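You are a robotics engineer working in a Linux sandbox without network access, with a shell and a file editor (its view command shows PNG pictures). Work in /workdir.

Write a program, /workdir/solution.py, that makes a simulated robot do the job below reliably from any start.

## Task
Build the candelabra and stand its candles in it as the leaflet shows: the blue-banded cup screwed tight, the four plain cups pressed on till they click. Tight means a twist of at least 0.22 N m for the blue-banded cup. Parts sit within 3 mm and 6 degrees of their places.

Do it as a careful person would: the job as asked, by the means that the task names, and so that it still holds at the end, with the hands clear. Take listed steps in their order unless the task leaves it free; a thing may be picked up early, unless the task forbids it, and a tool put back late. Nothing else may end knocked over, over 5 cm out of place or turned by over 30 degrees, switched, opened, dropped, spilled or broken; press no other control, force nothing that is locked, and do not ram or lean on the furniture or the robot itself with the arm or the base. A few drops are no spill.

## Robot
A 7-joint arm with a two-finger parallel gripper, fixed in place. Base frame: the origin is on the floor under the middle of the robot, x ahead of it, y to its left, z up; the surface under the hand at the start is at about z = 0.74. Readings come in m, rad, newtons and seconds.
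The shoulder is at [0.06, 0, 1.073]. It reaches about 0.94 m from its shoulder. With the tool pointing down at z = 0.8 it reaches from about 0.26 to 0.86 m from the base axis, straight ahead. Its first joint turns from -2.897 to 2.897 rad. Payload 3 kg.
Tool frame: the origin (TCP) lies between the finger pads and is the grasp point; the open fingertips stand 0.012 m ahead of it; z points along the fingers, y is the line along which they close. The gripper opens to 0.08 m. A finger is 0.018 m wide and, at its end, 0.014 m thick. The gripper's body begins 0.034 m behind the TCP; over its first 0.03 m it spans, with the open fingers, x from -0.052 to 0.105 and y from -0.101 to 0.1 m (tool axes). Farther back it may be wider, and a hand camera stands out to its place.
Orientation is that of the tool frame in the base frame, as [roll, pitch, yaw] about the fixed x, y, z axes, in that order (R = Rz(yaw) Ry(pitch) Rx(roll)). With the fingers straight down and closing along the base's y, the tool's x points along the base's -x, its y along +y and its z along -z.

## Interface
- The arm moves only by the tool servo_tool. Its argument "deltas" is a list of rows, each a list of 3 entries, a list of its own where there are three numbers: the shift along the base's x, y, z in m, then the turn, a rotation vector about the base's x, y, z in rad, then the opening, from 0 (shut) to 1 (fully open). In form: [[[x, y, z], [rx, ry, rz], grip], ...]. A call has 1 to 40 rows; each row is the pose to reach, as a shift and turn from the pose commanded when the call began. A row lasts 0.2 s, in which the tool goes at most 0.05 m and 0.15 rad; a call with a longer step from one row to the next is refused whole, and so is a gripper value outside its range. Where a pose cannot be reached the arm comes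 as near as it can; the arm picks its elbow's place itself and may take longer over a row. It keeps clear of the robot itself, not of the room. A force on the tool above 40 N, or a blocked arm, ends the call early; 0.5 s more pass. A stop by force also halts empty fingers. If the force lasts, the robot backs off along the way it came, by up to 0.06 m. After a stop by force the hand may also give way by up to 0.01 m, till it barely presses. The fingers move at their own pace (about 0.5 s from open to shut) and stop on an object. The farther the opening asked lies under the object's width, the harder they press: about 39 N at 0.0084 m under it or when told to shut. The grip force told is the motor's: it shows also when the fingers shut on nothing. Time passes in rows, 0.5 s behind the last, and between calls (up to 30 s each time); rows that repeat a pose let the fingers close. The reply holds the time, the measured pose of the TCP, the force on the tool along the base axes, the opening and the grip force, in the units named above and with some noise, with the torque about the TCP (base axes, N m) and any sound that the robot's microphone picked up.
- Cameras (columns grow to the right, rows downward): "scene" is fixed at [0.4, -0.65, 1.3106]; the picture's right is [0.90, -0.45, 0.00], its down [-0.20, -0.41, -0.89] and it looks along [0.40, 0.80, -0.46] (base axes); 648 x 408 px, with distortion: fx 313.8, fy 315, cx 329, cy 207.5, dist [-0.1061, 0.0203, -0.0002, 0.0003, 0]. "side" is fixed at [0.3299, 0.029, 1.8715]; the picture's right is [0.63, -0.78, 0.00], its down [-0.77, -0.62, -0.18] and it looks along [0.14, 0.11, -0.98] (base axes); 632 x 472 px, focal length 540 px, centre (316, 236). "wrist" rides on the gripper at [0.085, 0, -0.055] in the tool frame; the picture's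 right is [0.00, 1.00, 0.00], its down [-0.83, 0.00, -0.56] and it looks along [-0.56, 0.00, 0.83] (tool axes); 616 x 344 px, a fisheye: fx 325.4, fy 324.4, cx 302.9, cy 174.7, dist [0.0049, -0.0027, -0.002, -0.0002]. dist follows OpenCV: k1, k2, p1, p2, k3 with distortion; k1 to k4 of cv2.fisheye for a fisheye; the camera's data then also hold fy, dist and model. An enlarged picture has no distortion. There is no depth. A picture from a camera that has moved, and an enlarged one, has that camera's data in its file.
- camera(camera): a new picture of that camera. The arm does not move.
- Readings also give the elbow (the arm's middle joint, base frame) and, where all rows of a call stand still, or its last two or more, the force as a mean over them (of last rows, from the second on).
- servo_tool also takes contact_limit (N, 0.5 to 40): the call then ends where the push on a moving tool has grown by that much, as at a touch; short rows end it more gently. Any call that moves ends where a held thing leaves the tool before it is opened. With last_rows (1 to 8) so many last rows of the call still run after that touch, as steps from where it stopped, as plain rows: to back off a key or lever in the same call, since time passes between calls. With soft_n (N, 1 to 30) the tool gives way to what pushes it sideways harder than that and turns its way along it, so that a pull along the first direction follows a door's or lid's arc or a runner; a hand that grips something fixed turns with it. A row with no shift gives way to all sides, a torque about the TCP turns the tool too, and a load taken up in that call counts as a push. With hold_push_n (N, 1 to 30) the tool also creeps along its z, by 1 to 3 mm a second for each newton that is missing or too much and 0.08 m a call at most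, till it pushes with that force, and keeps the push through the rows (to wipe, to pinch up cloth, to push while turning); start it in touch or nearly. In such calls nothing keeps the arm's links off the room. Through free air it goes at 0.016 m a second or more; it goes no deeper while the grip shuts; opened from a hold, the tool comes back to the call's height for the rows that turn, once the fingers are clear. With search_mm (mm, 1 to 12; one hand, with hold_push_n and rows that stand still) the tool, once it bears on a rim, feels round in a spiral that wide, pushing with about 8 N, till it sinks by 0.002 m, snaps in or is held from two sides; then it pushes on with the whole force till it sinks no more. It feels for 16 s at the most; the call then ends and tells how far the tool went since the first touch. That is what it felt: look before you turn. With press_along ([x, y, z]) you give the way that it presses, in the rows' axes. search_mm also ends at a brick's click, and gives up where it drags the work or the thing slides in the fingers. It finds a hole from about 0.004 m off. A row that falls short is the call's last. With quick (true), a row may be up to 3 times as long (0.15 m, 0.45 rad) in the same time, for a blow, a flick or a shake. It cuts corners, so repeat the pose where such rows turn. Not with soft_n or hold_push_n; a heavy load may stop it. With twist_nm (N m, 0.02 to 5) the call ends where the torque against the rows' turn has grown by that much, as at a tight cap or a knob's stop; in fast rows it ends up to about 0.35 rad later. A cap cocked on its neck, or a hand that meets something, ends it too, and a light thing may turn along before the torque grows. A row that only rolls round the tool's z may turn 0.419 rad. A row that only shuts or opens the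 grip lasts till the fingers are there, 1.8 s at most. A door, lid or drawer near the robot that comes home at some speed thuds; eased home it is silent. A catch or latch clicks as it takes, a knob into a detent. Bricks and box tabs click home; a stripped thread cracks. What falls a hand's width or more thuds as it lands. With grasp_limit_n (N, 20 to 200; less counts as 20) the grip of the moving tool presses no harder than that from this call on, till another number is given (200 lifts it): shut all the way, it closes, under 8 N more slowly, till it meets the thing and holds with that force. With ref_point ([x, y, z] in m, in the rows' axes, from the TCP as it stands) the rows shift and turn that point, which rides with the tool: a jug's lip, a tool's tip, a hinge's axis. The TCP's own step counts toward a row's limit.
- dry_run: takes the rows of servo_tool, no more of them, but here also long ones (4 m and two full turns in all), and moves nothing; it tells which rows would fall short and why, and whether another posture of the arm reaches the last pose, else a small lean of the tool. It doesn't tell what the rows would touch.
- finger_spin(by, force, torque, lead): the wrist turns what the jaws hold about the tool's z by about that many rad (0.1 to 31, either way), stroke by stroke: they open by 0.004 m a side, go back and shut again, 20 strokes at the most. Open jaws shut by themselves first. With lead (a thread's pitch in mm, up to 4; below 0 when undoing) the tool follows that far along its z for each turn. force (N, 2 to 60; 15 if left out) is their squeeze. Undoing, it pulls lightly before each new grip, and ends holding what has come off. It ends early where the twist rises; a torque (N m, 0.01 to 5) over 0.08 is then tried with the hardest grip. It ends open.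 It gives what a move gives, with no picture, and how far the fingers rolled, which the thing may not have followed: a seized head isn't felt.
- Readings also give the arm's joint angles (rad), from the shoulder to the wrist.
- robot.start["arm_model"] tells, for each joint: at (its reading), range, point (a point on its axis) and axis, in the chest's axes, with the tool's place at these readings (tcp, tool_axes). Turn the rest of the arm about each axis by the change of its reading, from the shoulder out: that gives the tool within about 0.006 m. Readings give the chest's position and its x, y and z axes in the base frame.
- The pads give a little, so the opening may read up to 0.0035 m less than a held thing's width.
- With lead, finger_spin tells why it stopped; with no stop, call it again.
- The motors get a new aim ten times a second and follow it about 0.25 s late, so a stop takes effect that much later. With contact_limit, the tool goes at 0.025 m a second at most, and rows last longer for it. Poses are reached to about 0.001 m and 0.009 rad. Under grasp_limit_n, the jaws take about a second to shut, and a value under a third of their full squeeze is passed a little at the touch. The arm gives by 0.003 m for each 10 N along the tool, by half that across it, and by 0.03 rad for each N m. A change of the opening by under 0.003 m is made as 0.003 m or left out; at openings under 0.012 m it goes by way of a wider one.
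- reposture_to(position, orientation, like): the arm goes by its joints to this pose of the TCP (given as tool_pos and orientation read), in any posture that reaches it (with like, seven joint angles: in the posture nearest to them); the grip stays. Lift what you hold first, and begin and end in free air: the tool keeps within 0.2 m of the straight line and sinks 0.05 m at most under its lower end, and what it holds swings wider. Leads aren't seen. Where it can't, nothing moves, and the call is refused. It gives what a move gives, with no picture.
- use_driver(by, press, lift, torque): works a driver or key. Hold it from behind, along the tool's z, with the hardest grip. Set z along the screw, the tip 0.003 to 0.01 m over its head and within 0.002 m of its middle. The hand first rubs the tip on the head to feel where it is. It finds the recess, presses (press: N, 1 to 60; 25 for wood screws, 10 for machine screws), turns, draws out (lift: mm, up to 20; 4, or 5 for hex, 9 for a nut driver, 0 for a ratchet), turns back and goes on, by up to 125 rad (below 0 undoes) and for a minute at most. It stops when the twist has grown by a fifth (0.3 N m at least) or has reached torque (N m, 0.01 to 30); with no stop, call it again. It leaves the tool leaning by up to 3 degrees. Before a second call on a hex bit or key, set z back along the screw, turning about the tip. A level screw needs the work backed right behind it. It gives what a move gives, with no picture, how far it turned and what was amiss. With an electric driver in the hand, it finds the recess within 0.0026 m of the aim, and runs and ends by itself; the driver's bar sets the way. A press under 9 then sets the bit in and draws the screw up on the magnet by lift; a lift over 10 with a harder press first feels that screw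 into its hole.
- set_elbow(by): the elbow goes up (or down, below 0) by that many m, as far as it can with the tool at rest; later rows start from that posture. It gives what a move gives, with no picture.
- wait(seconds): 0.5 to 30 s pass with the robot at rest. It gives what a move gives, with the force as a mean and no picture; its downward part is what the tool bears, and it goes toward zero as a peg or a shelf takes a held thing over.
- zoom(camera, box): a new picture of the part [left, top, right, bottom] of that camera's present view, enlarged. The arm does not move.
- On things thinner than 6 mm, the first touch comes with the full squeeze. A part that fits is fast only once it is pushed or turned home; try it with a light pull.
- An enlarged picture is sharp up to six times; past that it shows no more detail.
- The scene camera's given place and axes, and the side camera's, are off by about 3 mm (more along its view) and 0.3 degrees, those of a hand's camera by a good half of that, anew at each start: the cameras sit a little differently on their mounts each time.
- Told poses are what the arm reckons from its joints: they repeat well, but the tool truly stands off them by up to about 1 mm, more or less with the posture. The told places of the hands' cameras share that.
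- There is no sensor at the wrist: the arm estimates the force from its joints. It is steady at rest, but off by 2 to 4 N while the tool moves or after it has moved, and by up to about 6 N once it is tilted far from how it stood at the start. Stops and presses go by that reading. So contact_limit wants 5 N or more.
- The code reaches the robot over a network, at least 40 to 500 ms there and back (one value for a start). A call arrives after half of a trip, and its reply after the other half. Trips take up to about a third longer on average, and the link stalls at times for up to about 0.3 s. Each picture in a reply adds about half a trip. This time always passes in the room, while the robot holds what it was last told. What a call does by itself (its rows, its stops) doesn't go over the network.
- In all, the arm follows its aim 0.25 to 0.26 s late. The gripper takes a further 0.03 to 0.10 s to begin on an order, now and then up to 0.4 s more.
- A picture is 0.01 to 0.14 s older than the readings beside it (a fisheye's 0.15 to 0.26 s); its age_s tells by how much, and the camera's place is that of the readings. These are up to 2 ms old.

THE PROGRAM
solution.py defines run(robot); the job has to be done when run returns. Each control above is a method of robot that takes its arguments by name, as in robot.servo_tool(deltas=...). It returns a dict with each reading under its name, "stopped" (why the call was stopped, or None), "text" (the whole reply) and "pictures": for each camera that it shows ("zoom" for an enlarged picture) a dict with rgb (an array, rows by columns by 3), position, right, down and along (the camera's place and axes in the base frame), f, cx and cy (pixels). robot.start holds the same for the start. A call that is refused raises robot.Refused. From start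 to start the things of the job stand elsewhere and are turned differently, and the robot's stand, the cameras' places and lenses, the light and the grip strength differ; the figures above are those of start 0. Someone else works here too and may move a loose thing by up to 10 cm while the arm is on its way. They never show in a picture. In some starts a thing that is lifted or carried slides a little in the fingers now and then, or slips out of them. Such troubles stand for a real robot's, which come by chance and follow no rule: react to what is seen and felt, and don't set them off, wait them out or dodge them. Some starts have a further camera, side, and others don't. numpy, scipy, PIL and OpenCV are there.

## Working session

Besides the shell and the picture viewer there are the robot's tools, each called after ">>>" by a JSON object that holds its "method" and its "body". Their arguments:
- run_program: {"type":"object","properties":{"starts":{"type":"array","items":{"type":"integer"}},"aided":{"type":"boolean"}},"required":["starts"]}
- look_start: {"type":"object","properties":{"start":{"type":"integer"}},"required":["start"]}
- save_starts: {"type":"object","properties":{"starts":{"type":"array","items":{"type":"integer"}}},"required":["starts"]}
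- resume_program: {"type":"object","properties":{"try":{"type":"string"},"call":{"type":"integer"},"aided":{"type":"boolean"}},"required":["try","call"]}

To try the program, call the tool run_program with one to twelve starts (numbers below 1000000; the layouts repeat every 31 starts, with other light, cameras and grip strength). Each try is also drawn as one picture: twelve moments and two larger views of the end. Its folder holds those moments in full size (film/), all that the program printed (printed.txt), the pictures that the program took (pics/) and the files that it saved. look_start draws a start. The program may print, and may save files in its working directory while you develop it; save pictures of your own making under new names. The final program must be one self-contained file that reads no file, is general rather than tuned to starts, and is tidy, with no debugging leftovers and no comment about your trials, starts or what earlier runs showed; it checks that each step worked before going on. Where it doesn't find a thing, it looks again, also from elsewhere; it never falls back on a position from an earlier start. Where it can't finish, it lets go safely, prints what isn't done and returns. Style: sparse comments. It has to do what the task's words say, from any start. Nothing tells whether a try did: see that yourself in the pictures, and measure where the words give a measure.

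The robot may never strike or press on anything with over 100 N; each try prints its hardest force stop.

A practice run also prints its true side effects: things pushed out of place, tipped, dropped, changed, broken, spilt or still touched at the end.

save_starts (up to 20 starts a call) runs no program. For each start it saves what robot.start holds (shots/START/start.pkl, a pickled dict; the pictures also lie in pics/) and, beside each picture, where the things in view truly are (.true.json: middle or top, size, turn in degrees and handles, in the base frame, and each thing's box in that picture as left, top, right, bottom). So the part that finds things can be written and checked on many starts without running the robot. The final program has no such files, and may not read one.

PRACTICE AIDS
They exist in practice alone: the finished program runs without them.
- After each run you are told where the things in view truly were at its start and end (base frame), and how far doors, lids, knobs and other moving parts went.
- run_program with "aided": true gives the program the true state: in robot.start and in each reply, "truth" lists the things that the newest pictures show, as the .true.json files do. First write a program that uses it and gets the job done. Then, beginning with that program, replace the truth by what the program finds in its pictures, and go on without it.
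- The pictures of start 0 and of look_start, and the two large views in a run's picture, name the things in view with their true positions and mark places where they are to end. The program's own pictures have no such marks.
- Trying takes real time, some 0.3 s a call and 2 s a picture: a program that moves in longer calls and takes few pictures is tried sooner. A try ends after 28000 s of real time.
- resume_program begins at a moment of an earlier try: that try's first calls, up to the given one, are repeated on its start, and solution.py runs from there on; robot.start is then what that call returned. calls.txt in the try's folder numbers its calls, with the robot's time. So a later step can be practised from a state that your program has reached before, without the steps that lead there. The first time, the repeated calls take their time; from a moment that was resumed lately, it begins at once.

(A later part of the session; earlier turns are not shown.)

```bash
cd /workdir && cat src/a_base.py src/b_shapes.py
```

```text
"""Builds the candelabra and stands its candles in it, guided by the wrist camera."""
from contextlib import suppress
from functools import cache, cached_property
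from typing import NamedTuple

import cv2
import numpy as np
from scipy import ndimage
from scipy.spatial.transform import Rotation, Slerp

MM = 1e-3
DEG = np.pi / 180
UP = np.array([0.0, 0.0, 1.0])


class Trouble(Exception):
    """A step did not work out; it may be tried again."""


def unit(v):
    v = np.asarray(v, float)
    return v / (np.linalg.norm(v, axis=-1, keepdims=True) + 1e-12)


def turn(vector):
    return Rotation.from_rotvec(vector).as_matrix()


def turn_between(old, new):
    return Rotation.from_matrix(new @ old.T).as_rotvec()


def level(angle):
    return np.array([np.cos(angle), np.sin(angle), 0.0])


def heading(v):
    return np.arctan2(v[1], v[0])


def wrap(angle, period=2 * np.pi):
    return (angle + period / 2) % period - period / 2


def apart(a, b):
    """Distance seen from above."""
    return np.hypot(a[0] - b[0], a[1] - b[1])


def at_height(p, z):
    return np.array([p[0], p[1], z])


def on_sphere(count):
    """Evenly spread directions, from straight down to straight up."""
    z = np.linspace(-1, 1, count + 2)[1:-1]
    angle, r = np.arange(count) * 2.39996, np.sqrt(1 - z * z)
    return np.c_[r * np.cos(angle), r * np.sin(angle), z]


class Pose(NamedTuple):
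    p: np.ndarray
    R: np.ndarray = np.eye(3)

    @property
    def axis(self):
        return self.R[:, 2]

    @property
    def lean(self):
        return np.arccos(np.clip(self.R[2, 2], -1, 1))

    def __matmul__(self, other):
        return Pose(self.point(other.p), self.R @ other.R)

    def inverse(self):
        return Pose(-self.p @ self.R, self.R.T)

    def point(self, local):
        return self.p + np.asarray(local) @ self.R.T

    def local(self, point):
        return (point - self.p) @ self.R

    def along(self, distance):
        return self.p + self.axis * distance

    def shifted(self, by):
        return Pose(self.p + by, self.R)

    def turned(self, vector, about):
        R = turn(vector)
        return Pose(about + R @ (self.p - about), R @ self.R)


class Shape:
    """A turned part, given by its section in mm: (radius, height), from the bottom's middle
    outward, up, and inward again. The corners listed in rings show as edges from any side."""

    def __init__(self, section, rings=(), seen=(0, np.inf)):
        self.section = np.array(section, float) * MM
        self.rings = self.section[list(rings)]
        self.seen = np.array(seen) * MM
        self.radius, self.height = self.section.max(0)
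        solid = np.zeros((int(self.height / MM * 4) + 9, int(self.radius / MM * 4) + 9), np.uint8)
        cv2.fillPoly(solid, [np.round(self.section / MM * 4 + 4).astype(np.int32)], 1)
        solid[:, :4] = solid[:, 4:5]
        self.solid = cv2.erode(solid, np.ones((3, 3))) > 0
        points, normals = [], []
        for a, b in zip(self.section[:-1], self.section[1:]):
            count = max(2, int(np.linalg.norm(b - a) / (0.8 * MM)))
            points += list(np.linspace(a, b, count))
            normals += [unit([b[1] - a[1], a[0] - b[0]])] * count
        self.points, self.normals = np.array(points), np.array(normals)

    def edges(self, eye, step):
        """Points and directions of the edges that show from eye, all in the part's frame."""
        far, facing = np.hypot(*eye[:2]) + 1e-9, heading(eye)
        (r, h), (nr, nh) = self.points.T, self.normals.T
        angles = np.arange(0, 2 * np.pi, min(step / self.radius, 0.3))
        front = nr[:, None] * (far * np.cos(angles) - r[:, None]) + (nh * (eye[2] - h))[:, None] > 0
        i, j = np.nonzero(front[1:] != front[:-1])
        corner = np.abs(r[i + 1] - r[i]) + np.abs(h[i + 1] - h[i]) < 1e-9
        circles = [np.c_[r[i], h[i], angles[j]][corner]]
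        for ring in self.rings:
            circles.append(np.c_[np.tile(ring, (len(angles), 1)), angles])
        cr, ch, ca = np.unique(np.vstack(circles), axis=0).T
        every = np.maximum(1, np.sqrt(self.radius / np.maximum(cr, MM))).astype(int)
        keep = (np.round(ca / angles[1]) % every == 0) & (cr > MM)
        cr, ch, ca = cr[keep], ch[keep], ca[keep] + facing
        X = np.c_[cr * np.cos(ca), cr * np.sin(ca), ch]
        T = np.c_[-np.sin(ca), np.cos(ca), 0 * ca]
        cosine = (r - nh * (eye[2] - h) / np.where(nr == 0, 1e-9, nr)) / far
        flank = np.nonzero(np.abs(cosine) < 1)[0]
        if len(flank):
            shown = 0.8 * MM * np.hypot(far, 1e-9) / np.linalg.norm(eye - [0, 0, self.height / 2])
            flank = flank[::max(1, int(step / max(shown, 0.2 * MM)))]
            a = facing + np.r_[1, -1][:, None] * np.arccos(cosine[flank])
            a, k = a.ravel(), np.tile(flank, 2)
            X = np.vstack([X, np.c_[r[k] * np.cos(a), r[k] * np.sin(a), h[k]]])
            T = np.vstack([T, np.c_[-nh[k] * np.cos(a), -nh[k] * np.sin(a), nr[k]]])
        ray = unit(eye - X)
        walk = np.arange(0.8 * MM, np.hypot(2 * self.radius, self.height), 0.8 * MM)
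        Q = X[:, None] + ray[:, None] * walk[:, None]
        rows = np.clip(Q[..., 2] / MM * 4 + 4.5, 0, self.solid.shape[0] - 1).astype(int)
        cols = np.clip(np.hypot(Q[..., 0], Q[..., 1]) / MM * 4 + 4.5, 0, self.solid.shape[1] - 1).astype(int)
        keep = ~self.solid[rows, cols].any(1) & (np.abs((T * ray).sum(1)) < 0.995)
        keep &= (X[:, 2] >= self.seen[0]) & (X[:, 2] <= self.seen[1])
        return X[keep], T[keep]

    @cached_property
    def surface(self):
        angles = np.arange(0, 2 * np.pi, 1.4 * MM / self.radius)
        r, h = self.points.T[:, :, None]
        return np.stack([r * np.cos(angles), r * np.sin(angles), h + 0 * angles], -1).reshape(-1, 3)


class Group:
    """Several turned parts with parallel axes, each with its place in mm."""

    def __init__(self, *members):
        self.members = [(shape, np.array(place, float) * MM) for shape, place in members]
        self.radius = max(shape.radius + np.hypot(*place[:2]) for shape, place in self.members)
        self.height = max(shape.height + place[2] for shape, place in self.members)
        self.surface = np.vstack([shape.surface + place for shape, place in self.members])

    def edges(self, eye, step):
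        found = [(shape.edges(eye - place, step), place) for shape, place in self.members]
        return np.vstack([X + place for (X, _), place in found]), np.vstack([T for (_, T), _ in found])
```

```bash
cd /workdir && cat src/c_parts.py src/d_view.py
```

```text
CUP_FOOT = [(0, 10), (4.2, 10), (4.2, 1), (5.2, 0), (9.4, 0), (9.3, 3), (7.9, 6), (8.4, 11), (13.7, 17)]
CUP_MOUTH = [(14.1, 35), (15.5, 36.7), (15.5, 38), (12.5, 38), (11.3, 35), (11.3, 18), (0, 18)]

FOOT = Shape([(0, 0), (62.8, 0), (62.8, 4.5), (40, 11), (20, 20.5), (20, 26), (0, 26)], rings=(2,))
ROD = Shape([(0, 0), (3.8, 0), (3.8, 175), (4, 175.3), (4, 186.6), (3, 189), (0, 189)], rings=(5,), seen=(175.2, 190))
STEM = Shape([(4.6, 1.5), (6, 0), (17.8, 0), (17.8, 3), (18.8, 10.5), (21.5, 19.5), (26.1, 37.3), (28, 47),
              (26.5, 54), (23.6, 59.2), (18.9, 63.3), (13, 66.3), (13, 70), (6, 70), (4.6, 68.5), (4.6, 1.5)],
             rings=(2, 12, 13, 14))
COLLAR = Shape([(4.4, 1.2), (5.6, 0), (16, 0), (16, 4), (13, 7), (16, 10), (16, 14), (5.6, 14), (4.4, 12.8),
                (4.4, 1.2)], rings=(6, 7, 8))
HUB = Shape([(4.4, 1.2), (5.6, 0), (13, 0), (13, 30), (5.6, 30), (4.4, 28.8), (4.4, 1.2)], rings=(3, 4, 5))
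SEAT = Shape([(0, 14), (4, 14), (11.8, 17), (12, 20), (4, 20), (4, 32.5), (2.8, 35), (0, 35)],
             rings=(3, 6), seen=(16, 36))
BALL = Shape([(4.6, 1.6), (6.2, 0), (10, 0.6), (14, 3.7), (17.2, 9), (18.4, 16), (17.2, 23), (14, 28.3),
              (10, 31.4), (6.2, 32), (4.6, 30.3), (4.6, 1.6)], rings=(10,))
GLOBE = Shape([(18.4 * np.sin(a), 18.4 - 18.4 * np.cos(a)) for a in np.linspace(0, np.pi, 25)])
PAN = Shape([(4.6, 0), (12, 0), (27.5, 7), (27.7, 10), (20, 6.3), (4.6, 4.5), (4.6, 0)], rings=(3, 4))
CUP = Shape(CUP_FOOT + CUP_MOUTH, rings=(4, 8, 11, 12))
BLUE_CUP = Shape(CUP_FOOT + [(17.7, 18.8), (17.9, 31), (14, 31)] + CUP_MOUTH, rings=(4, 14, 15))
BARE_CANDLE = Shape([(0, 0), (10.5, 0), (10.5, 85.7), (3, 100), (0, 100)])
CANDLE = Shape(BARE_CANDLE.section / MM, seen=(22, 101))
PEG = Shape([(0, 20), (4, 20), (4, 32.5), (2.8, 35), (0, 35)], rings=(3,), seen=(25, 36))
ARM_KNOT = Shape([(0, 0), (5, 0), (5, 32), (0, 32)])
ARM_ENDS = [88 * level(k * 90 * DEG) for k in range(4)]
BRANCH = Group((HUB, (0, 0, 0)), *((SEAT, end) for end in ARM_ENDS))
BRANCH.surface = np.vstack([BRANCH.surface] + [ARM_KNOT.surface[::3] + (end * share - 15 * UP) * MM
                                               for end in ARM_ENDS for share in np.arange(0.15, 0.9, 0.06)])
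STAND = Group((FOOT, (0, 0, 0)), (ROD, (0, 0, 0)))


class Kind(NamedTuple):
    """least: the share of its outline that has to show.
    grip: where the pads take it, above its bottom, and span: its width there, in mm.
    tilts: of the hand that fits it, and rests: the leans at which it stays put, in degrees.
    perch: its bottom's height on the table and on its wooden holder, in mm."""
    name: str
    model: Shape
    colour: str
    least: float
    grip: float = 0
    span: float = 0
    tilts: tuple = (0, 12, -12, 22, -22)
    rests: tuple = (0,)
    perch: tuple = (0, 8)


KINDS = {kind.name: kind for kind in (
    Kind("foot", STAND, "brass", 0.42),
    Kind("stem", STEM, "china", 0.55, 46, 56, (-39,), (0, 78, 180)),
    Kind("collar", COLLAR, "brass", 0.6, 12, 32, (-39,), (0, 90)),
    Kind("branch", BRANCH, "brass", 0.42, 24, 26, (0,), perch=(15, 23)),
    Kind("ball", BALL, "china", 0.4, 17, 37, rests=(0, 90)),
    Kind("pan", PAN, "china", 0.65, 8.5, 55.5, rests=(0, 180), perch=(0, 20)),
    Kind("blue-banded cup", BLUE_CUP, "banded", 0.52, 25, 36, (0,), (0, 66, 90, 180)),
    Kind("plain cup", CUP, "brass", 0.58, 24, 30, rests=(0, 87.5, 180)),
    Kind("blue candle", CANDLE, "blue", 0.7, 77, 21, rests=(0, 90), perch=(0, 6)),
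    Kind("cream candle", CANDLE, "cream", 0.75, 77, 21, rests=(0, 90), perch=(0, 6)))}


class Part:
    def __init__(self, kind, pose):
        self.kind, self.pose = kind, pose

    @property
    def centre(self):
        return self.pose.along(self.kind.model.height / 2)

    @property
    def surface(self):
        return self.pose.point(self.kind.model.surface)

    @property
    def upright(self):
        return self.pose.lean < 25 * DEG

    @property
    def lying(self):
        return 25 * DEG <= self.pose.lean <= 155 * DEG

    @property
    def rest(self):
        """The nearest lean at which it stays put on the table."""
        return min(self.kind.rests, key=lambda lean: abs(lean * DEG - self.pose.lean))


def resting(kind, place, support, lean, toward):
    """The pose of a part that rests on the level support with its middle over place."""
    R = turn(UP * toward) @ turn([0, lean, 0])
    pose = Pose(place - R[:, 2] * kind.model.height / 2, R)
    return pose.shifted(UP * (support - pose.point(kind.model.surface)[:, 2].min()))


def lookup(image, u, v):
    """Bilinear samples of an image at arrays of columns and rows."""
    shape = np.shape(u)
    count = int(np.prod(shape))
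    flat = [np.resize(np.asarray(a, np.float32).ravel(), (count // 1024 + 1, 1024)) for a in (u, v)]
    out = cv2.remap(image, *flat, cv2.INTER_LINEAR, borderMode=cv2.BORDER_REPLICATE)
    return out.reshape(-1, *image.shape[2:])[:count].reshape(shape + image.shape[2:])


class View:
    """A picture with its camera. hidden(points) tells which points the hand covers."""

    def __init__(self, picture, camera, hidden=None):
        self.rgb = np.asarray(picture["rgb"])[..., :3].astype(np.float32)
        self.camera, self.eye, self.hidden = camera, camera.p, hidden
        self.f, self.fy = picture["f"], picture.get("fy") or picture["f"]
        self.centre = picture["cx"] - 0.5, picture["cy"] - 0.5
        self.fisheye = picture["dist"] if picture.get("model") == "fisheye" else None
        logs = np.log(cv2.GaussianBlur(self.rgb, (0, 0), 0.8) + 8)
        r, g, b = logs.transpose(2, 0, 1)
        self.tones = np.dstack([r - g, g - b, g])
        self.contrast = np.dstack([2 * (r - g), 1.5 * (g - b), (r + g + b) / 3])

    def bent(self, angle):
        return angle * np.polyval([*self.fisheye[::-1], 1], angle ** 2)

    def project(self, points):
        d = self.camera.local(points)
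        if self.fisheye is None:
            scale = 1 / np.maximum(d[..., 2], 1e-6)
        else:
            off = np.hypot(d[..., 0], d[..., 1]) + 1e-12
            scale = self.bent(np.arctan2(off, d[..., 2])) / off
        return self.centre[0] + self.f * scale * d[..., 0], self.centre[1] + self.fy * scale * d[..., 1]

    def ray(self, u, v):
        x, y = (u - self.centre[0]) / self.f, (v - self.centre[1]) / self.fy
        z = np.ones_like(x)
        if self.fisheye is not None:
            off = np.hypot(x, y) + 1e-12
            z = off / np.tan(off * off / self.bent(off))
        return unit(np.stack([x, y, z], -1)) @ self.camera.R.T

    def on_level(self, u, v, z):
        ray = self.ray(u, v)
        return self.eye + ray * ((z - self.eye[2]) / np.minimum(ray[..., 2:], -1e-3))

    def inside(self, u, v, margin=2):
        rows, cols = self.rgb.shape[:2]
        return (u >= margin) & (u <= cols - 1 - margin) & (v >= margin) & (v <= rows - 1 - margin)

    def shows(self, points):
        seen = self.inside(*self.project(points), margin=4)
        return seen & ~self.hidden(points) if self.hidden else seen

    def pixel(self, point):
        """The size of a pixel at that point."""
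        return np.linalg.norm(point - self.eye) / self.f

    def outline(self, model, pose, step):
        """The model's visible edge points, with the directions along and across the edges."""
        X, T = model.edges(pose.local(self.eye), step)
        X, T = pose.point(X), T @ pose.R.T
        seen = self.shows(X)
        ray = unit(X[seen] - self.eye)
        across = unit(np.cross(T[seen], ray))
        return X[seen], np.cross(ray, across), across

    def crossings(self, X, along, across, reach):
        """Offsets and strengths of the edges that run like the model's within reach of its points."""
        pixel = max(self.pixel(X.mean(0)), 0.08 * MM)
        count = int(reach / pixel) + 4
        s = np.arange(-count, count + 1) * pixel
        side = np.array([-2.0, 0.0, 2.0]) * pixel
        strip = X[:, None, None] + across[:, None, None] * s[:, None, None] + along[:, None, None] * side[:, None]
        tones = lookup(self.contrast, *self.project(strip))
        mean = tones.mean(2)
        rise = np.linalg.norm(mean[:, 2:] - mean[:, :-2], axis=-1)
        slant = np.linalg.norm(tones[:, 1:-1, 2] - tones[:, 1:-1, 0], axis=-1) / 2
        a, b, c = rise[:, :-2], rise[:, 1:-1], rise[:, 2:]
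        peak = (b >= a) & (b > c) & (slant[:, 1:-1] < 0.5 * b)
        offset = s[2:-2] + pixel * np.clip(0.5 * (a - c) / np.minimum(a - 2 * b + c, -1e-9), -0.5, 0.5)
        floor = 0.012 + np.percentile(rise, 30, axis=1, keepdims=True)
        over = np.maximum(b - floor, 0)
        return offset, peak * over / (over + 0.04)


class Match(NamedTuple):
    pose: Pose
    score: float


def freedom(shifts, turns=(), lever=(0, 0, 0)):
    """The ways a pose may change, each vector as long as the change to be expected.
    The lever leads from the point that it turns about to the model's middle."""
    return np.array([np.r_[s, 0, 0, 0] for s in shifts] + [np.r_[np.cross(t, lever), t] for t in turns]).T


def refine(views, model, pose, free, reach=2 * MM):
    """Draws the model onto the pictures' edges. The score is the share of its outline that is there."""
    pivot, moved, score = model.height / 2, np.zeros(free.shape[1]), 0.0
    for span in (reach, reach / 2, 0.6 * MM):
        centre = pose.along(pivot)
        slopes, offsets, strengths, grains = [], [], [], []
        for view in views:
            X, along, across = view.outline(model, pose, max(1.2 * MM, 3 * view.pixel(centre)))
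            if len(X) < 8:
                continue
            offset, strength = view.crossings(X, along, across, 1.5 * span + view.pixel(centre))
            best = np.argsort(-strength, axis=1)[:, :6]
            offsets.append(np.take_along_axis(offset, best, 1))
            strengths.append(np.take_along_axis(strength, best, 1))
            slopes.append(np.c_[across, np.cross(X - centre, across)] @ free)
            grains.append(np.full(len(X), max(0.22 * MM, 0.7 * view.pixel(centre))))
        if not slopes:
            return Match(pose, 0.0)
        J, offset, strength, grain = np.vstack(slopes), np.vstack(offsets), np.vstack(strengths), np.hstack(grains)
        change, index = np.zeros(free.shape[1]), np.arange(len(J))
        for width in np.geomspace(span, span / 3, 8):
            width = np.maximum(width, grain)
            pull = strength * np.exp(-0.5 * ((offset - (J @ change)[:, None]) / width[:, None]) ** 2)
            pick = pull.argmax(1)
            weight = pull[index, pick] / (4 * width) ** 2
            change = np.linalg.solve(J.T @ (J * weight[:, None]) + np.eye(len(change)),
                                     J.T @ (weight * offset[index, pick]) - moved)
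        moved += change
        step = free @ change
        pose = pose.turned(step[3:], centre).shifted(step[:3])
        near = np.abs(offset - (J @ change)[:, None]) < 1.6 * grain[:, None]
        score = np.minimum(1, 2 * (strength * near).max(1)).mean()
    return Match(pose, score)


def scan(view, model, poses, spread, ways=np.eye(3)[:2], keep=3):
    """Slides each pose over a grid of shifts and returns those that best meet the picture's edges."""
    centre = poses[0].along(model.height / 2)
    pitch = max(spread / 22, 0.8 * MM, view.pixel(centre))
    smooth = cv2.GaussianBlur(view.contrast, (0, 0), max(0.5, 0.55 * pitch / view.pixel(centre)))
    gx, gy = (cv2.Sobel(smooth, -1, *d) * (pitch / view.pixel(centre) / 4) for d in ((1, 0), (0, 1)))
    xx, yy, xy = (gx * gx).sum(2), (gy * gy).sum(2), (gx * gy).sum(2)
    size = np.hypot(xx - yy, 2 * xy) + 1e-9
    weight = np.sqrt(size) / (np.sqrt(size) + 0.08) / size
    field = np.dstack([(xx - yy) * weight, 2 * xy * weight])
    ticks = np.arange(-round(spread / pitch), round(spread / pitch) + 1) * pitch
    shifts = np.stack(np.meshgrid(ticks, ticks), -1) @ np.asarray(ways)
    found = []
    for pose in poses:
        X, _, across = view.outline(model, pose, max(3 * MM, 2 * pitch))
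        if len(X) < 8:
            continue
        u, v = view.project(X)
        u2, v2 = view.project(X + across * MM)
        angle = 2 * np.arctan2(v2 - v, u2 - u)
        U, V = view.project(X + shifts[:, :, None])
        agree = (lookup(field, U, V) * np.c_[np.cos(angle), np.sin(angle)]).sum(-1)
        score = (np.maximum(agree, 0) * view.inside(U, V)).mean(-1)
        for i, j in zip(*np.nonzero(score == ndimage.maximum_filter(score, 5))):
            found.append(Match(pose.shifted(shifts[i, j]), score[i, j]))
    return [match.pose for match in sorted(found, key=lambda m: -m.score)[:keep]]


def locate(views, model, poses, free, spread, ways=np.eye(3)[:2], keep=3):
    starts = scan(views[0], model, poses, spread, ways, keep)
    matches = [refine(views, model, pose, free, max(1.5 * MM, spread / 20)) for pose in starts]
    return max(matches, key=lambda m: m.score, default=Match(poses[0], 0.0))
```

```bash
cd /workdir && cat src/e_arm.py src/f_room.py
```

```text
class Chain:
    """The arm's kinematics, for many poses at once.
    BALLS enclose the forearm: their places from the wrist along the sixth and fifth axes, and their radii."""
    BALLS = np.array([(-15, 0, 64), (35, 0, 58), (85, 0, 64), (75, -50, 55), (65, -100, 55), (50, -150, 58),
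                      (25, -200, 64), (0, -250, 66), (0, -300, 66), (0, -384, 100)]) * MM

    def __init__(self, start):
        model, chest = start["arm_model"], np.array(start["chest position"])
        self.rest = np.array(model["at"])
        self.axes, self.points = unit(model["axis"]), np.array(model["point"]) + chest
        self.shoulder = self.points[0]
        self.tool = Pose(np.array(model["tcp"]) + chest, np.array(model["tool_axes"]).T)
        self.low, self.high = np.array(model["range"]).T
        self.low[[0, 3]], self.high[[0, 3]] = (-2.0, 0.65), (2.0, 2.9)  # clear of the stand, the elbow well bent

    def forward(self, q):
        """The tool's places and axes, and a point on each joint with its axis."""
        R, shift, points, axes = np.tile(np.eye(3), (len(q), 1, 1)), 0, [], []
        for i, (point, axis) in enumerate(zip(self.points, self.axes)):
            points.append(R @ point + shift)
            axes.append(R @ axis)
            R = R @ turn(np.outer(q[:, i] - self.rest[i], axis))
            shift = points[-1] - R @ point
        return R @ self.tool.p + shift, R @ self.tool.R, np.stack(points, 1), np.stack(axes, 1)

    def solve(self, poses, q=None, steps=45):
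        """Joint angles for the poses, and how far they stay from their ends (below 0: out of reach)."""
        p, R = np.array([pose.p for pose in poses]), np.array([pose.R for pose in poses])
        if q is None:
            middle = (self.low[6] + self.high[6]) / 2
            q = np.tile([0, 0.1, 0, 2, 0, 1, 0], (len(p), 1))
            q[:, 0] = heading((p - self.shoulder).T)
            q[:, 6] = middle + wrap(q[:, 0] - np.arctan2(-R[:, 0, 1], R[:, 1, 1]) - middle)
        q = np.broadcast_to(q, (len(p), 7))
        for step in range(steps):
            now, axes_now, points, axes = self.forward(q)
            miss = np.c_[p - now, 0.25 * Rotation.from_matrix(R @ axes_now.transpose(0, 2, 1)).as_rotvec()]
            J = np.concatenate([np.cross(axes, now[:, None] - points), 0.25 * axes], 2)
            inverse = J @ np.linalg.inv(J.transpose(0, 2, 1) @ J + 1e-4 * np.eye(6))
            wish = 0.5 * (np.maximum(self.low + 0.4 - q, 0) - np.maximum(q - self.high + 0.4, 0))
            wish[:, 0], wish[:, 2] = 0, -0.12 * q[:, 2]
            wish *= step < steps - 7
            change = wish + (inverse @ (miss - (wish[:, None] @ J)[:, 0])[..., None])[..., 0]
            change /= np.maximum(1, np.abs(change).max(1, keepdims=True) / 0.25)
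            q = np.clip(q + change, self.low, self.high)
        slack = np.minimum(q - self.low, self.high - q).min(1)
        return q, np.where((np.linalg.norm(miss, axis=1) < MM) & (slack > 0), slack, -1)

    def balls(self, q):
        _, _, points, axes = self.forward(q)
        return points[:, 5, None] + self.BALLS[:, :2] @ axes[:, [5, 4]]


def hand_blocks(width):
    """The hand as rounded blocks in the tool's frame: middles, half sizes, radii. Fingers come first."""
    w = width / 2 / MM
    blocks = np.array([
        (-9, 9, w, w + 14, -7, 12, 0), (-9, 9, -w - 14, -w, -7, 12, 0),
        (-10, 10, w + 2, w + 20, -20, -7, 0), (-10, 10, -w - 20, -w - 2, -20, -7, 0),
        (-11, 11, w + 2, w + 28, -40, -20, 0), (-11, 11, -w - 28, -w - 2, -40, -20, 0),
        (-14, 14, -98, 94, -50, -40, 6), (-16, 16, -94, 90, -92, -55, 10), (-50, -28, -12, 12, -79, -47, 2),
        (89, 90, -6, 6, -66, -66, 18), (55, 72, -3, 3, -80, -78, 7), (25, 52, -3, 3, -92, -88, 7),
        (0, 0, 0, 0, -225, -140, 47), (-15, 15, -80, -40, -140, -125, 12)]) * MM
    low, high = blocks[:, 0:6:2], blocks[:, 1:6:2]
    return (low + high) / 2, (high - low) / 2, blocks[:, 6]


def tool_axes(facing, tilt=0.0):
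    """Axes of a hand whose camera looks toward facing. Tilt swings the fingers that way too."""
    return turn(UP * facing) @ turn([0, -tilt, 0]) @ np.diag([-1.0, 1.0, -1.0])


class Dropped(Trouble):
    """The held part has left the fingers."""


class OutOfReach(Trouble):
    """The arm fell short of a pose."""


class Arm:
    OPEN = 80 * MM

    def __init__(self, robot):
        self.robot, self.chain = robot, Chain(robot.start)
        self.opening, self.clicks = self.OPEN, 0
        self.note(robot.start)

    def note(self, reply):
        self.reply, self.width, self.q = reply, reply["width"], np.array(reply["joint angles"])
        self.clicks += any(sound in reply["text"] for sound in ("snap", "click"))
        self.pose = Pose(np.array(reply["tool_pos"]), Rotation.from_euler("xyz", reply["orientation"]).as_matrix())
        return reply

    def run(self, poses, **options):
        """Sends poses as rows. Tells whether a contact cut them short."""
        origin = self.pose
        for first in range(0, len(poses), 40):
            rows = [[(pose.p - origin.p).tolist(), turn_between(origin.R, pose.R).tolist(), self.opening / self.OPEN]
                    for pose in poses[first:first + 40]]
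            reply = self.note(self.robot.servo_tool(deltas=rows, **options))
            if "left the tool" in (reply["stopped"] or ""):
                raise Dropped("the part slipped out of the fingers")
            if reply["stopped"]:
                return True
            if "out of reach" in reply["text"] and np.linalg.norm(self.pose.p - poses[:first + 40][-1].p) > 2 * MM:
                raise OutOfReach("a pose was out of reach")
            origin = poses[first:first + 40][-1]
        return False

    def follow(self, path, speed=0.2, **options):
        """Goes through the poses of path, starting and ending softly."""
        path = [self.pose, *path]
        cost = [max(np.linalg.norm(b.p - a.p) / speed, np.linalg.norm(turn_between(a.R, b.R)) / 0.6, 1e-6)
                for a, b in zip(path, path[1:])]
        times = np.r_[0, np.cumsum(cost)]
        count = int(times[-1] / 0.2) + 3
        pace = np.minimum(np.minimum(np.arange(count) + 1, np.arange(count, 0, -1)), 3)
        at = np.cumsum(pace) / pace.sum() * times[-1]
        places = np.array([np.interp(at, times, column) for column in np.array([pose.p for pose in path]).T]).T
        axes = Slerp(times, Rotation.from_matrix([pose.R for pose in path]))(np.minimum(at, times[-1])).as_matrix()
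        return self.run([*map(Pose, places, axes), path[-1]], **options)

    def move(self, *path, speed=0.2):
        """Follows a path. If something is in the way, it goes back."""
        trail = [self.pose, *path]
        if self.follow(path, speed):
            passed = np.argmin([np.linalg.norm(pose.p - self.pose.p) for pose in trail])
            self.follow(trail[:max(passed, 1)][::-1], 0.08)
            raise Trouble("the arm met something on its way")

    def feel(self, goal, limit=7, speed=0.02):
        """Moves slowly toward goal and tells whether it touched something."""
        return self.follow([goal], speed, contact_limit=limit)

    def rise(self, by, speed=0.1):
        self.move(self.pose.shifted(UP * by), speed=speed)

    def lifted(self, pose, q, z):
        """Two poses with joint angles on the way up to height z: straight up, then in or out to stay in reach."""
        inward = -level(heading(pose.p - self.chain.shoulder))
        heights, offsets = np.linspace(max(z, pose.p[2]), pose.p[2], 8), sorted(np.arange(-4, 9) * 0.03, key=abs)
        way = [(pose, q)]
        for goals in ([Pose(at_height(pose.p, h), pose.R) for h in heights],
                      [Pose(at_height(pose.p + inward * d, heights[0]), pose.R) for d in offsets]):
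            angles, slack = self.chain.solve(goals, q, 25)
            best = np.argmax(np.minimum(slack, 0.08))
            way.append((goals[best], angles[best]) if slack[best] > 0 else way[-1])
        return way[1:]

    def rise_to(self, z):
        if self.pose.p[2] < z:
            self.move(*(pose for pose, _ in self.lifted(self.pose, self.q, z)))

    def route(self, goal, z):
        """The way from above the tool to above goal at about height z, even in the joints: poses and angles."""
        down = self.lifted(goal, self.chain.solve([goal])[0][0], z)
        stations = self.lifted(self.pose, self.q, z) + down[::-1]
        q = [np.linspace(qa, qb, int(max(np.linalg.norm(b.p - a.p) / 0.025, np.abs(qb - qa).max() / 0.08)) + 2)
             for (a, qa), (b, qb) in zip(stations, stations[1:])]
        q = np.vstack(q)
        return list(map(Pose, *self.chain.forward(q)[:2])), q

    def fingers(self, opening):
        self.opening = float(np.clip(opening, 0, self.OPEN))
        self.run([self.pose] * 3)

    def reposture(self, pose, q):
        angles = Rotation.from_matrix(pose.R).as_euler("xyz")
        try:
            self.robot.reposture_to(position=pose.p.tolist(), orientation=angles.tolist(), like=q.tolist())
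        except self.robot.Refused:
            return False
        self.note(self.robot.wait(seconds=0.5))
        return True


class Pads:
    """The edges of the open fingers' pads that face the camera, in the tool's frame."""
    height = 0.0
    LINES = np.array([[(8.8, 49.1, -5), (8.8, 49.1, 8)], [(8.8, 41, 9.3), (8.8, 48, 9.3)],
                      [(8.8, 41, -5.8), (8.8, 48, -5.8)], [(-8, 48.15, -5.8), (8, 48.15, -5.8)],
                      [(-8.4, 41, -5.8), (-8.4, 47.5, -5.8)]]) * MM

    def edges(self, eye, step):
        lines = np.vstack([self.LINES, self.LINES * [1, -1, 1]])
        return (np.linspace(lines[:, 0], lines[:, 1], 10, axis=1).reshape(-1, 3),
                np.repeat(unit(lines[:, 1] - lines[:, 0]), 10, axis=0))


class Camera:
    """The wrist camera, brought into line with the arm's readings and with the fingers."""
    MOUNT = Pose(np.array([0.085, 0, -0.055]), np.array([[0, 1, 0], unit([-125, 0, -85]), unit([-85, 0, 125])]).T)

    def __init__(self, arm):
        self.arm, self.mount, self.errors = arm, self.MOUNT, []
        self.last = self.view(arm.robot.start["pictures"]["wrist"])

    def view(self, picture):
        told = Pose(np.array(picture["position"]), np.array([picture[k] for k in ("right", "down", "along")]).T)
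        expected = self.arm.pose @ self.MOUNT
        self.errors.append(np.r_[expected.p - told.p, turn_between(told.R, expected.R)])
        error = np.median(self.errors, axis=0)
        tool = self.arm.pose = Pose(told.p + error[:3], turn(error[3:]) @ told.R) @ self.MOUNT.inverse()
        middle, half, _ = (part[:6] for part in hand_blocks(self.arm.width))

        def hidden(points):
            start = self.mount.p - middle
            way = (tool.local(points) - self.mount.p)[..., None, :] + 1e-9
            a, b = (-half - 1.5 * MM - start) / way, (half + 1.5 * MM - start) / way
            return (np.minimum(a, b).max(-1) < np.minimum(np.maximum(a, b).min(-1), 1)).any(-1)

        return View(picture, tool @ self.mount, hidden)

    def wide(self):
        self.last = self.view(self.arm.robot.camera(camera="wrist")["pictures"]["wrist"])
        return self.last

    def close(self, point, radius):
        """An enlarged picture of what lies within radius of point."""
        camera = self.arm.pose @ self.mount
        u, v = self.last.project(self.last.camera.point(camera.local(point)))
        half = max(25, self.last.f * radius / np.linalg.norm(point - camera.p))
        if not self.last.inside(u, v):
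            raise Trouble("the place is out of the camera's sight")
        rows, cols = self.last.rgb.shape[:2]
        box = np.clip([u - half, v - half, u + half, v + half], 0, [cols, rows] * 2).astype(int).tolist()
        return self.view(self.arm.robot.zoom(camera="wrist", box=box)["pictures"]["zoom"])

    def calibrate(self):
        """Finds the camera's true place on the hand from the open fingers. Tells whether they showed well."""
        views = [self.close(self.arm.pose.point([0, y, 0]), 22 * MM) for y in (-46 * MM, 46 * MM)]
        tool, (right, down, along) = self.arm.pose, views[0].camera.R.T
        for view in views:
            view.hidden = None
        free = freedom([2 * MM * right, 2 * MM * down, 4 * MM * along])
        starts = [tool.shifted((along * a + down * d) * MM) for a in (-6, -2, 2, 6) for d in (-1.5, 1.5)]
        best = max((refine(views, Pads(), start, free) for start in starts), key=lambda m: m.score)
        if best.score > 0.7:
            self.mount = self.mount.shifted(-tool.local(best.pose.p))
        return best.score > 0.7

    def aimed(self, point, distance, facing, slant=0.0):
        """The tool's pose from which the camera looks at point, slant off the vertical."""
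        R = tool_axes(facing, slant - np.arccos(self.mount.R[2, 2]))
        return Pose(point - R @ (self.mount.p + self.mount.axis * distance), R)


def disc(radius):
    size = 2 * int(round(radius)) + 1
    return cv2.getStructuringElement(cv2.MORPH_ELLIPSE, (size, size))


def grown(mask, by):
    return cv2.dilate(mask.astype(np.uint8), disc(by)) > 0


def large_patches(mask, area):
    _, labels, stats, _ = cv2.connectedComponentsWithStats(mask.astype(np.uint8), connectivity=4)
    return mask & (stats[:, cv2.CC_STAT_AREA] >= area)[labels]


def roughness(view):
    smooth = cv2.GaussianBlur(view.contrast, (0, 0), 0.8)
    return np.sqrt(sum((cv2.Sobel(smooth, -1, *d) ** 2).sum(2) for d in ((1, 0), (0, 1)))) / 8


def table_tone(views):
    """The most common tone of the smooth and light parts of the pictures."""
    tones = np.vstack([cv2.blur(v.tones, (5, 5))[(roughness(v) < 0.01) & (v.rgb[..., 1] > 90)][::7] for v in views])
    counts, *edges = np.histogram2d(*tones[:, :2].T, bins=np.arange(-0.5, 0.5, 0.005))
    peak = np.unravel_index(ndimage.gaussian_filter(counts, 1.5).argmax(), counts.shape)
    near = np.linalg.norm(tones[:, :2] - edges[0][list(peak)], axis=1) < 0.02
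    return np.median(tones[near], axis=0)


def materials(view, tone):
    """Masks of what a picture shows, by its tones against the table's."""
    red, yellow, light = (view.tones - tone).transpose(2, 0, 1)
    brass = yellow - 0.9 * red > 0.27
    grey = (np.abs(red) < 0.06) & (np.abs(yellow) < 0.08) & (light < 0.3) & (light > -0.9)
    rough = roughness(view)
    table = large_patches(~grown(~grey | (rough > max(0.011, 3 * np.percentile(rough, 15))), 2), 3500)
    plain = grey & (rough < 0.028)
    table = grey & grown(ndimage.binary_dilation(table, iterations=9, mask=plain), 2)
    brown = ~brass & (red > 0.13) & (yellow > 0.17)
    brown = large_patches(grown(~grown(~brown, 2), 2), 500)
    return dict(brass=brass, plain=plain, table=table, wood=brown & (red < yellow), ground=table | brown)


class Plan:
    """What pictures from above show of each place of a level grid, at any height."""
    CELL, CELLS, SPREAD, SIZE = 4 * MM, 520, 1.7, 900

    def __init__(self, views, middle):
        self.corner = middle[:2] - self.CELL * self.CELLS / 2
        self.tone, self.sheets = table_tone(views), []
        slopes = np.linspace(-self.SPREAD, self.SPREAD, self.SIZE)
        rays = np.stack([*np.meshgrid(slopes, slopes), np.full((self.SIZE,) * 2, -1.0)], -1)
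        for view in views:
            u, v = (a.astype(np.float32) for a in view.project(view.eye + rays))
            rows, cols = view.rgb.shape[:2]
            seen = view.shows(view.eye + view.ray(*np.meshgrid(np.arange(0.0, cols, 4), np.arange(0.0, rows, 4))))
            seen = cv2.resize(cv2.erode(seen.astype(np.uint8), disc(1)), (cols, rows)) > 0
            sheet = {name: cv2.remap((mask & seen).astype(np.uint8), u, v, cv2.INTER_NEAREST)
                     for name, mask in dict(materials(view, self.tone), seen=seen).items()}
            grey = lookup(view.contrast, u, v)[..., 2]
            grain = cv2.GaussianBlur(grey, (0, 0), 1.5) - cv2.GaussianBlur(grey, (0, 0), 5)
            sheet["grain"] = sheet["seen"] * grain / np.sqrt(cv2.GaussianBlur(grain ** 2, (0, 0), 6) + 1e-3)
            self.sheets.append((view.eye, sheet))

    def layers(self, name, z):
        for eye, sheet in self.sheets:
            scale = (self.SIZE - 1) / (2 * self.SPREAD * (eye[2] - z))
            mapping = np.c_[np.eye(2) * scale * self.CELL, (self.corner - eye[:2]) * scale + (self.SIZE - 1) / 2]
            yield cv2.warpAffine(sheet[name], mapping, (self.CELLS,) * 2, flags=cv2.WARP_INVERSE_MAP)

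    def votes(self, name, z):
        return sum(self.layers(name, z))

    def share(self, name, z):
        return self.votes(name, z) / np.maximum(self.votes("seen", z), 2)

    def heights(self, table):
        """How high things reach over each place: up to where the ground shows behind them or,
        for broad things with a pattern, up to the level at which the pictures agree."""
        levels = np.arange(4, 320, 6) * MM
        top, solid, agreement = np.zeros((self.CELLS,) * 2), True, []
        for h in levels:
            seen, ground = self.votes("seen", table + h), self.votes("ground", table + h)
            solid = (solid | (h < 35 * MM)) & (seen >= 2) & (ground == 0)
            top[solid] = h
            grains = list(self.layers("grain", table + h))
            pairs = np.maximum(seen * (seen - np.float32(1)), 6)
            agreement.append((sum(grains) ** 2 - sum(g * g for g in grains)) / pairs * (ground <= seen // 3))
        agreement = ndimage.gaussian_filter(np.array(agreement), (1, 2.5, 2.5))
        sure = large_patches(agreement.max(0) > 0.2, 400)
        surface = ndimage.median_filter(levels[agreement.argmax(0)], 5)
        distance, nearest = ndimage.distance_transform_edt(~sure, return_indices=True)
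        broad = grown(~grown(top == 0, 9), 14)
        ceiling = surface[tuple(nearest)] + 15 * MM + 2 * distance * self.CELL
        top = np.where(broad, np.minimum(top, ceiling), top)
        top *= ndimage.binary_opening(top > 0, np.ones((2, 2))) | (top > 80 * MM)
        return np.maximum(top, surface * (sure & grown(broad, 10) & (surface > 80 * MM)))

    def table_level(self, guess, views):
        """The table's height, from the broad brass foot that stands on it."""
        levels = guess + np.arange(-0.08, 0.08, 0.004)
        z = levels[np.argmax([(self.share("brass", z) ** 4).sum() for z in levels])]
        depth = ndimage.distance_transform_edt(grown(self.share("brass", z) > 0.5, 1))
        place = self.place(np.unravel_index(cv2.blur(depth, (5, 5)).argmax(), depth.shape))
        fit = refine(views, FOOT, Pose(at_height(place, z - 10 * MM)), freedom(np.eye(3) * 10 * MM), 8 * MM)
        return fit.pose.p[2]

    def table_top(self, z):
        bare = large_patches(self.share("table", z) > 0.5, 500) & (self.votes("seen", z) > 2)
        top = np.zeros(bare.shape, np.uint8)
        if not bare.any():
            raise Trouble("the table was not seen")
        return cv2.fillConvexPoly(top, cv2.convexHull(cv2.findNonZero(bare.astype(np.uint8))), 1) > 0

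    def boards(self, z):
        """Wooden holders, with the places that their parts hide."""
        wood = large_patches(grown(~grown(self.share("wood", z) < 0.5, 1), 1), 60)
        outlines, _ = cv2.findContours(wood.astype(np.uint8), cv2.RETR_EXTERNAL, cv2.CHAIN_APPROX_SIMPLE)
        filled = np.zeros(wood.shape, np.uint8)
        for outline in outlines:
            cv2.fillConvexPoly(filled, cv2.convexHull(outline), 1)
        return (filled > 0) & (self.share("table", z) < 0.5)

    def place(self, cell):
        return np.r_[self.corner + np.array(cell[::-1]) * self.CELL, 0]

    def distances(self, point):
        x, y = (self.corner - point[:2])[:, None] + np.arange(self.CELLS) * self.CELL
        return np.hypot(x, y[:, None])

    def cells(self, points):
        index = np.clip(np.round((points[..., :2] - self.corner) / self.CELL).astype(int), 0, self.CELLS - 1)
        return index[..., 1], index[..., 0]

    def spot(self, cell):
        mask = np.zeros((self.CELLS,) * 2, bool)
        mask[cell] = True
        return mask

    def at(self, image, points):
        return image[self.cells(points)]
```

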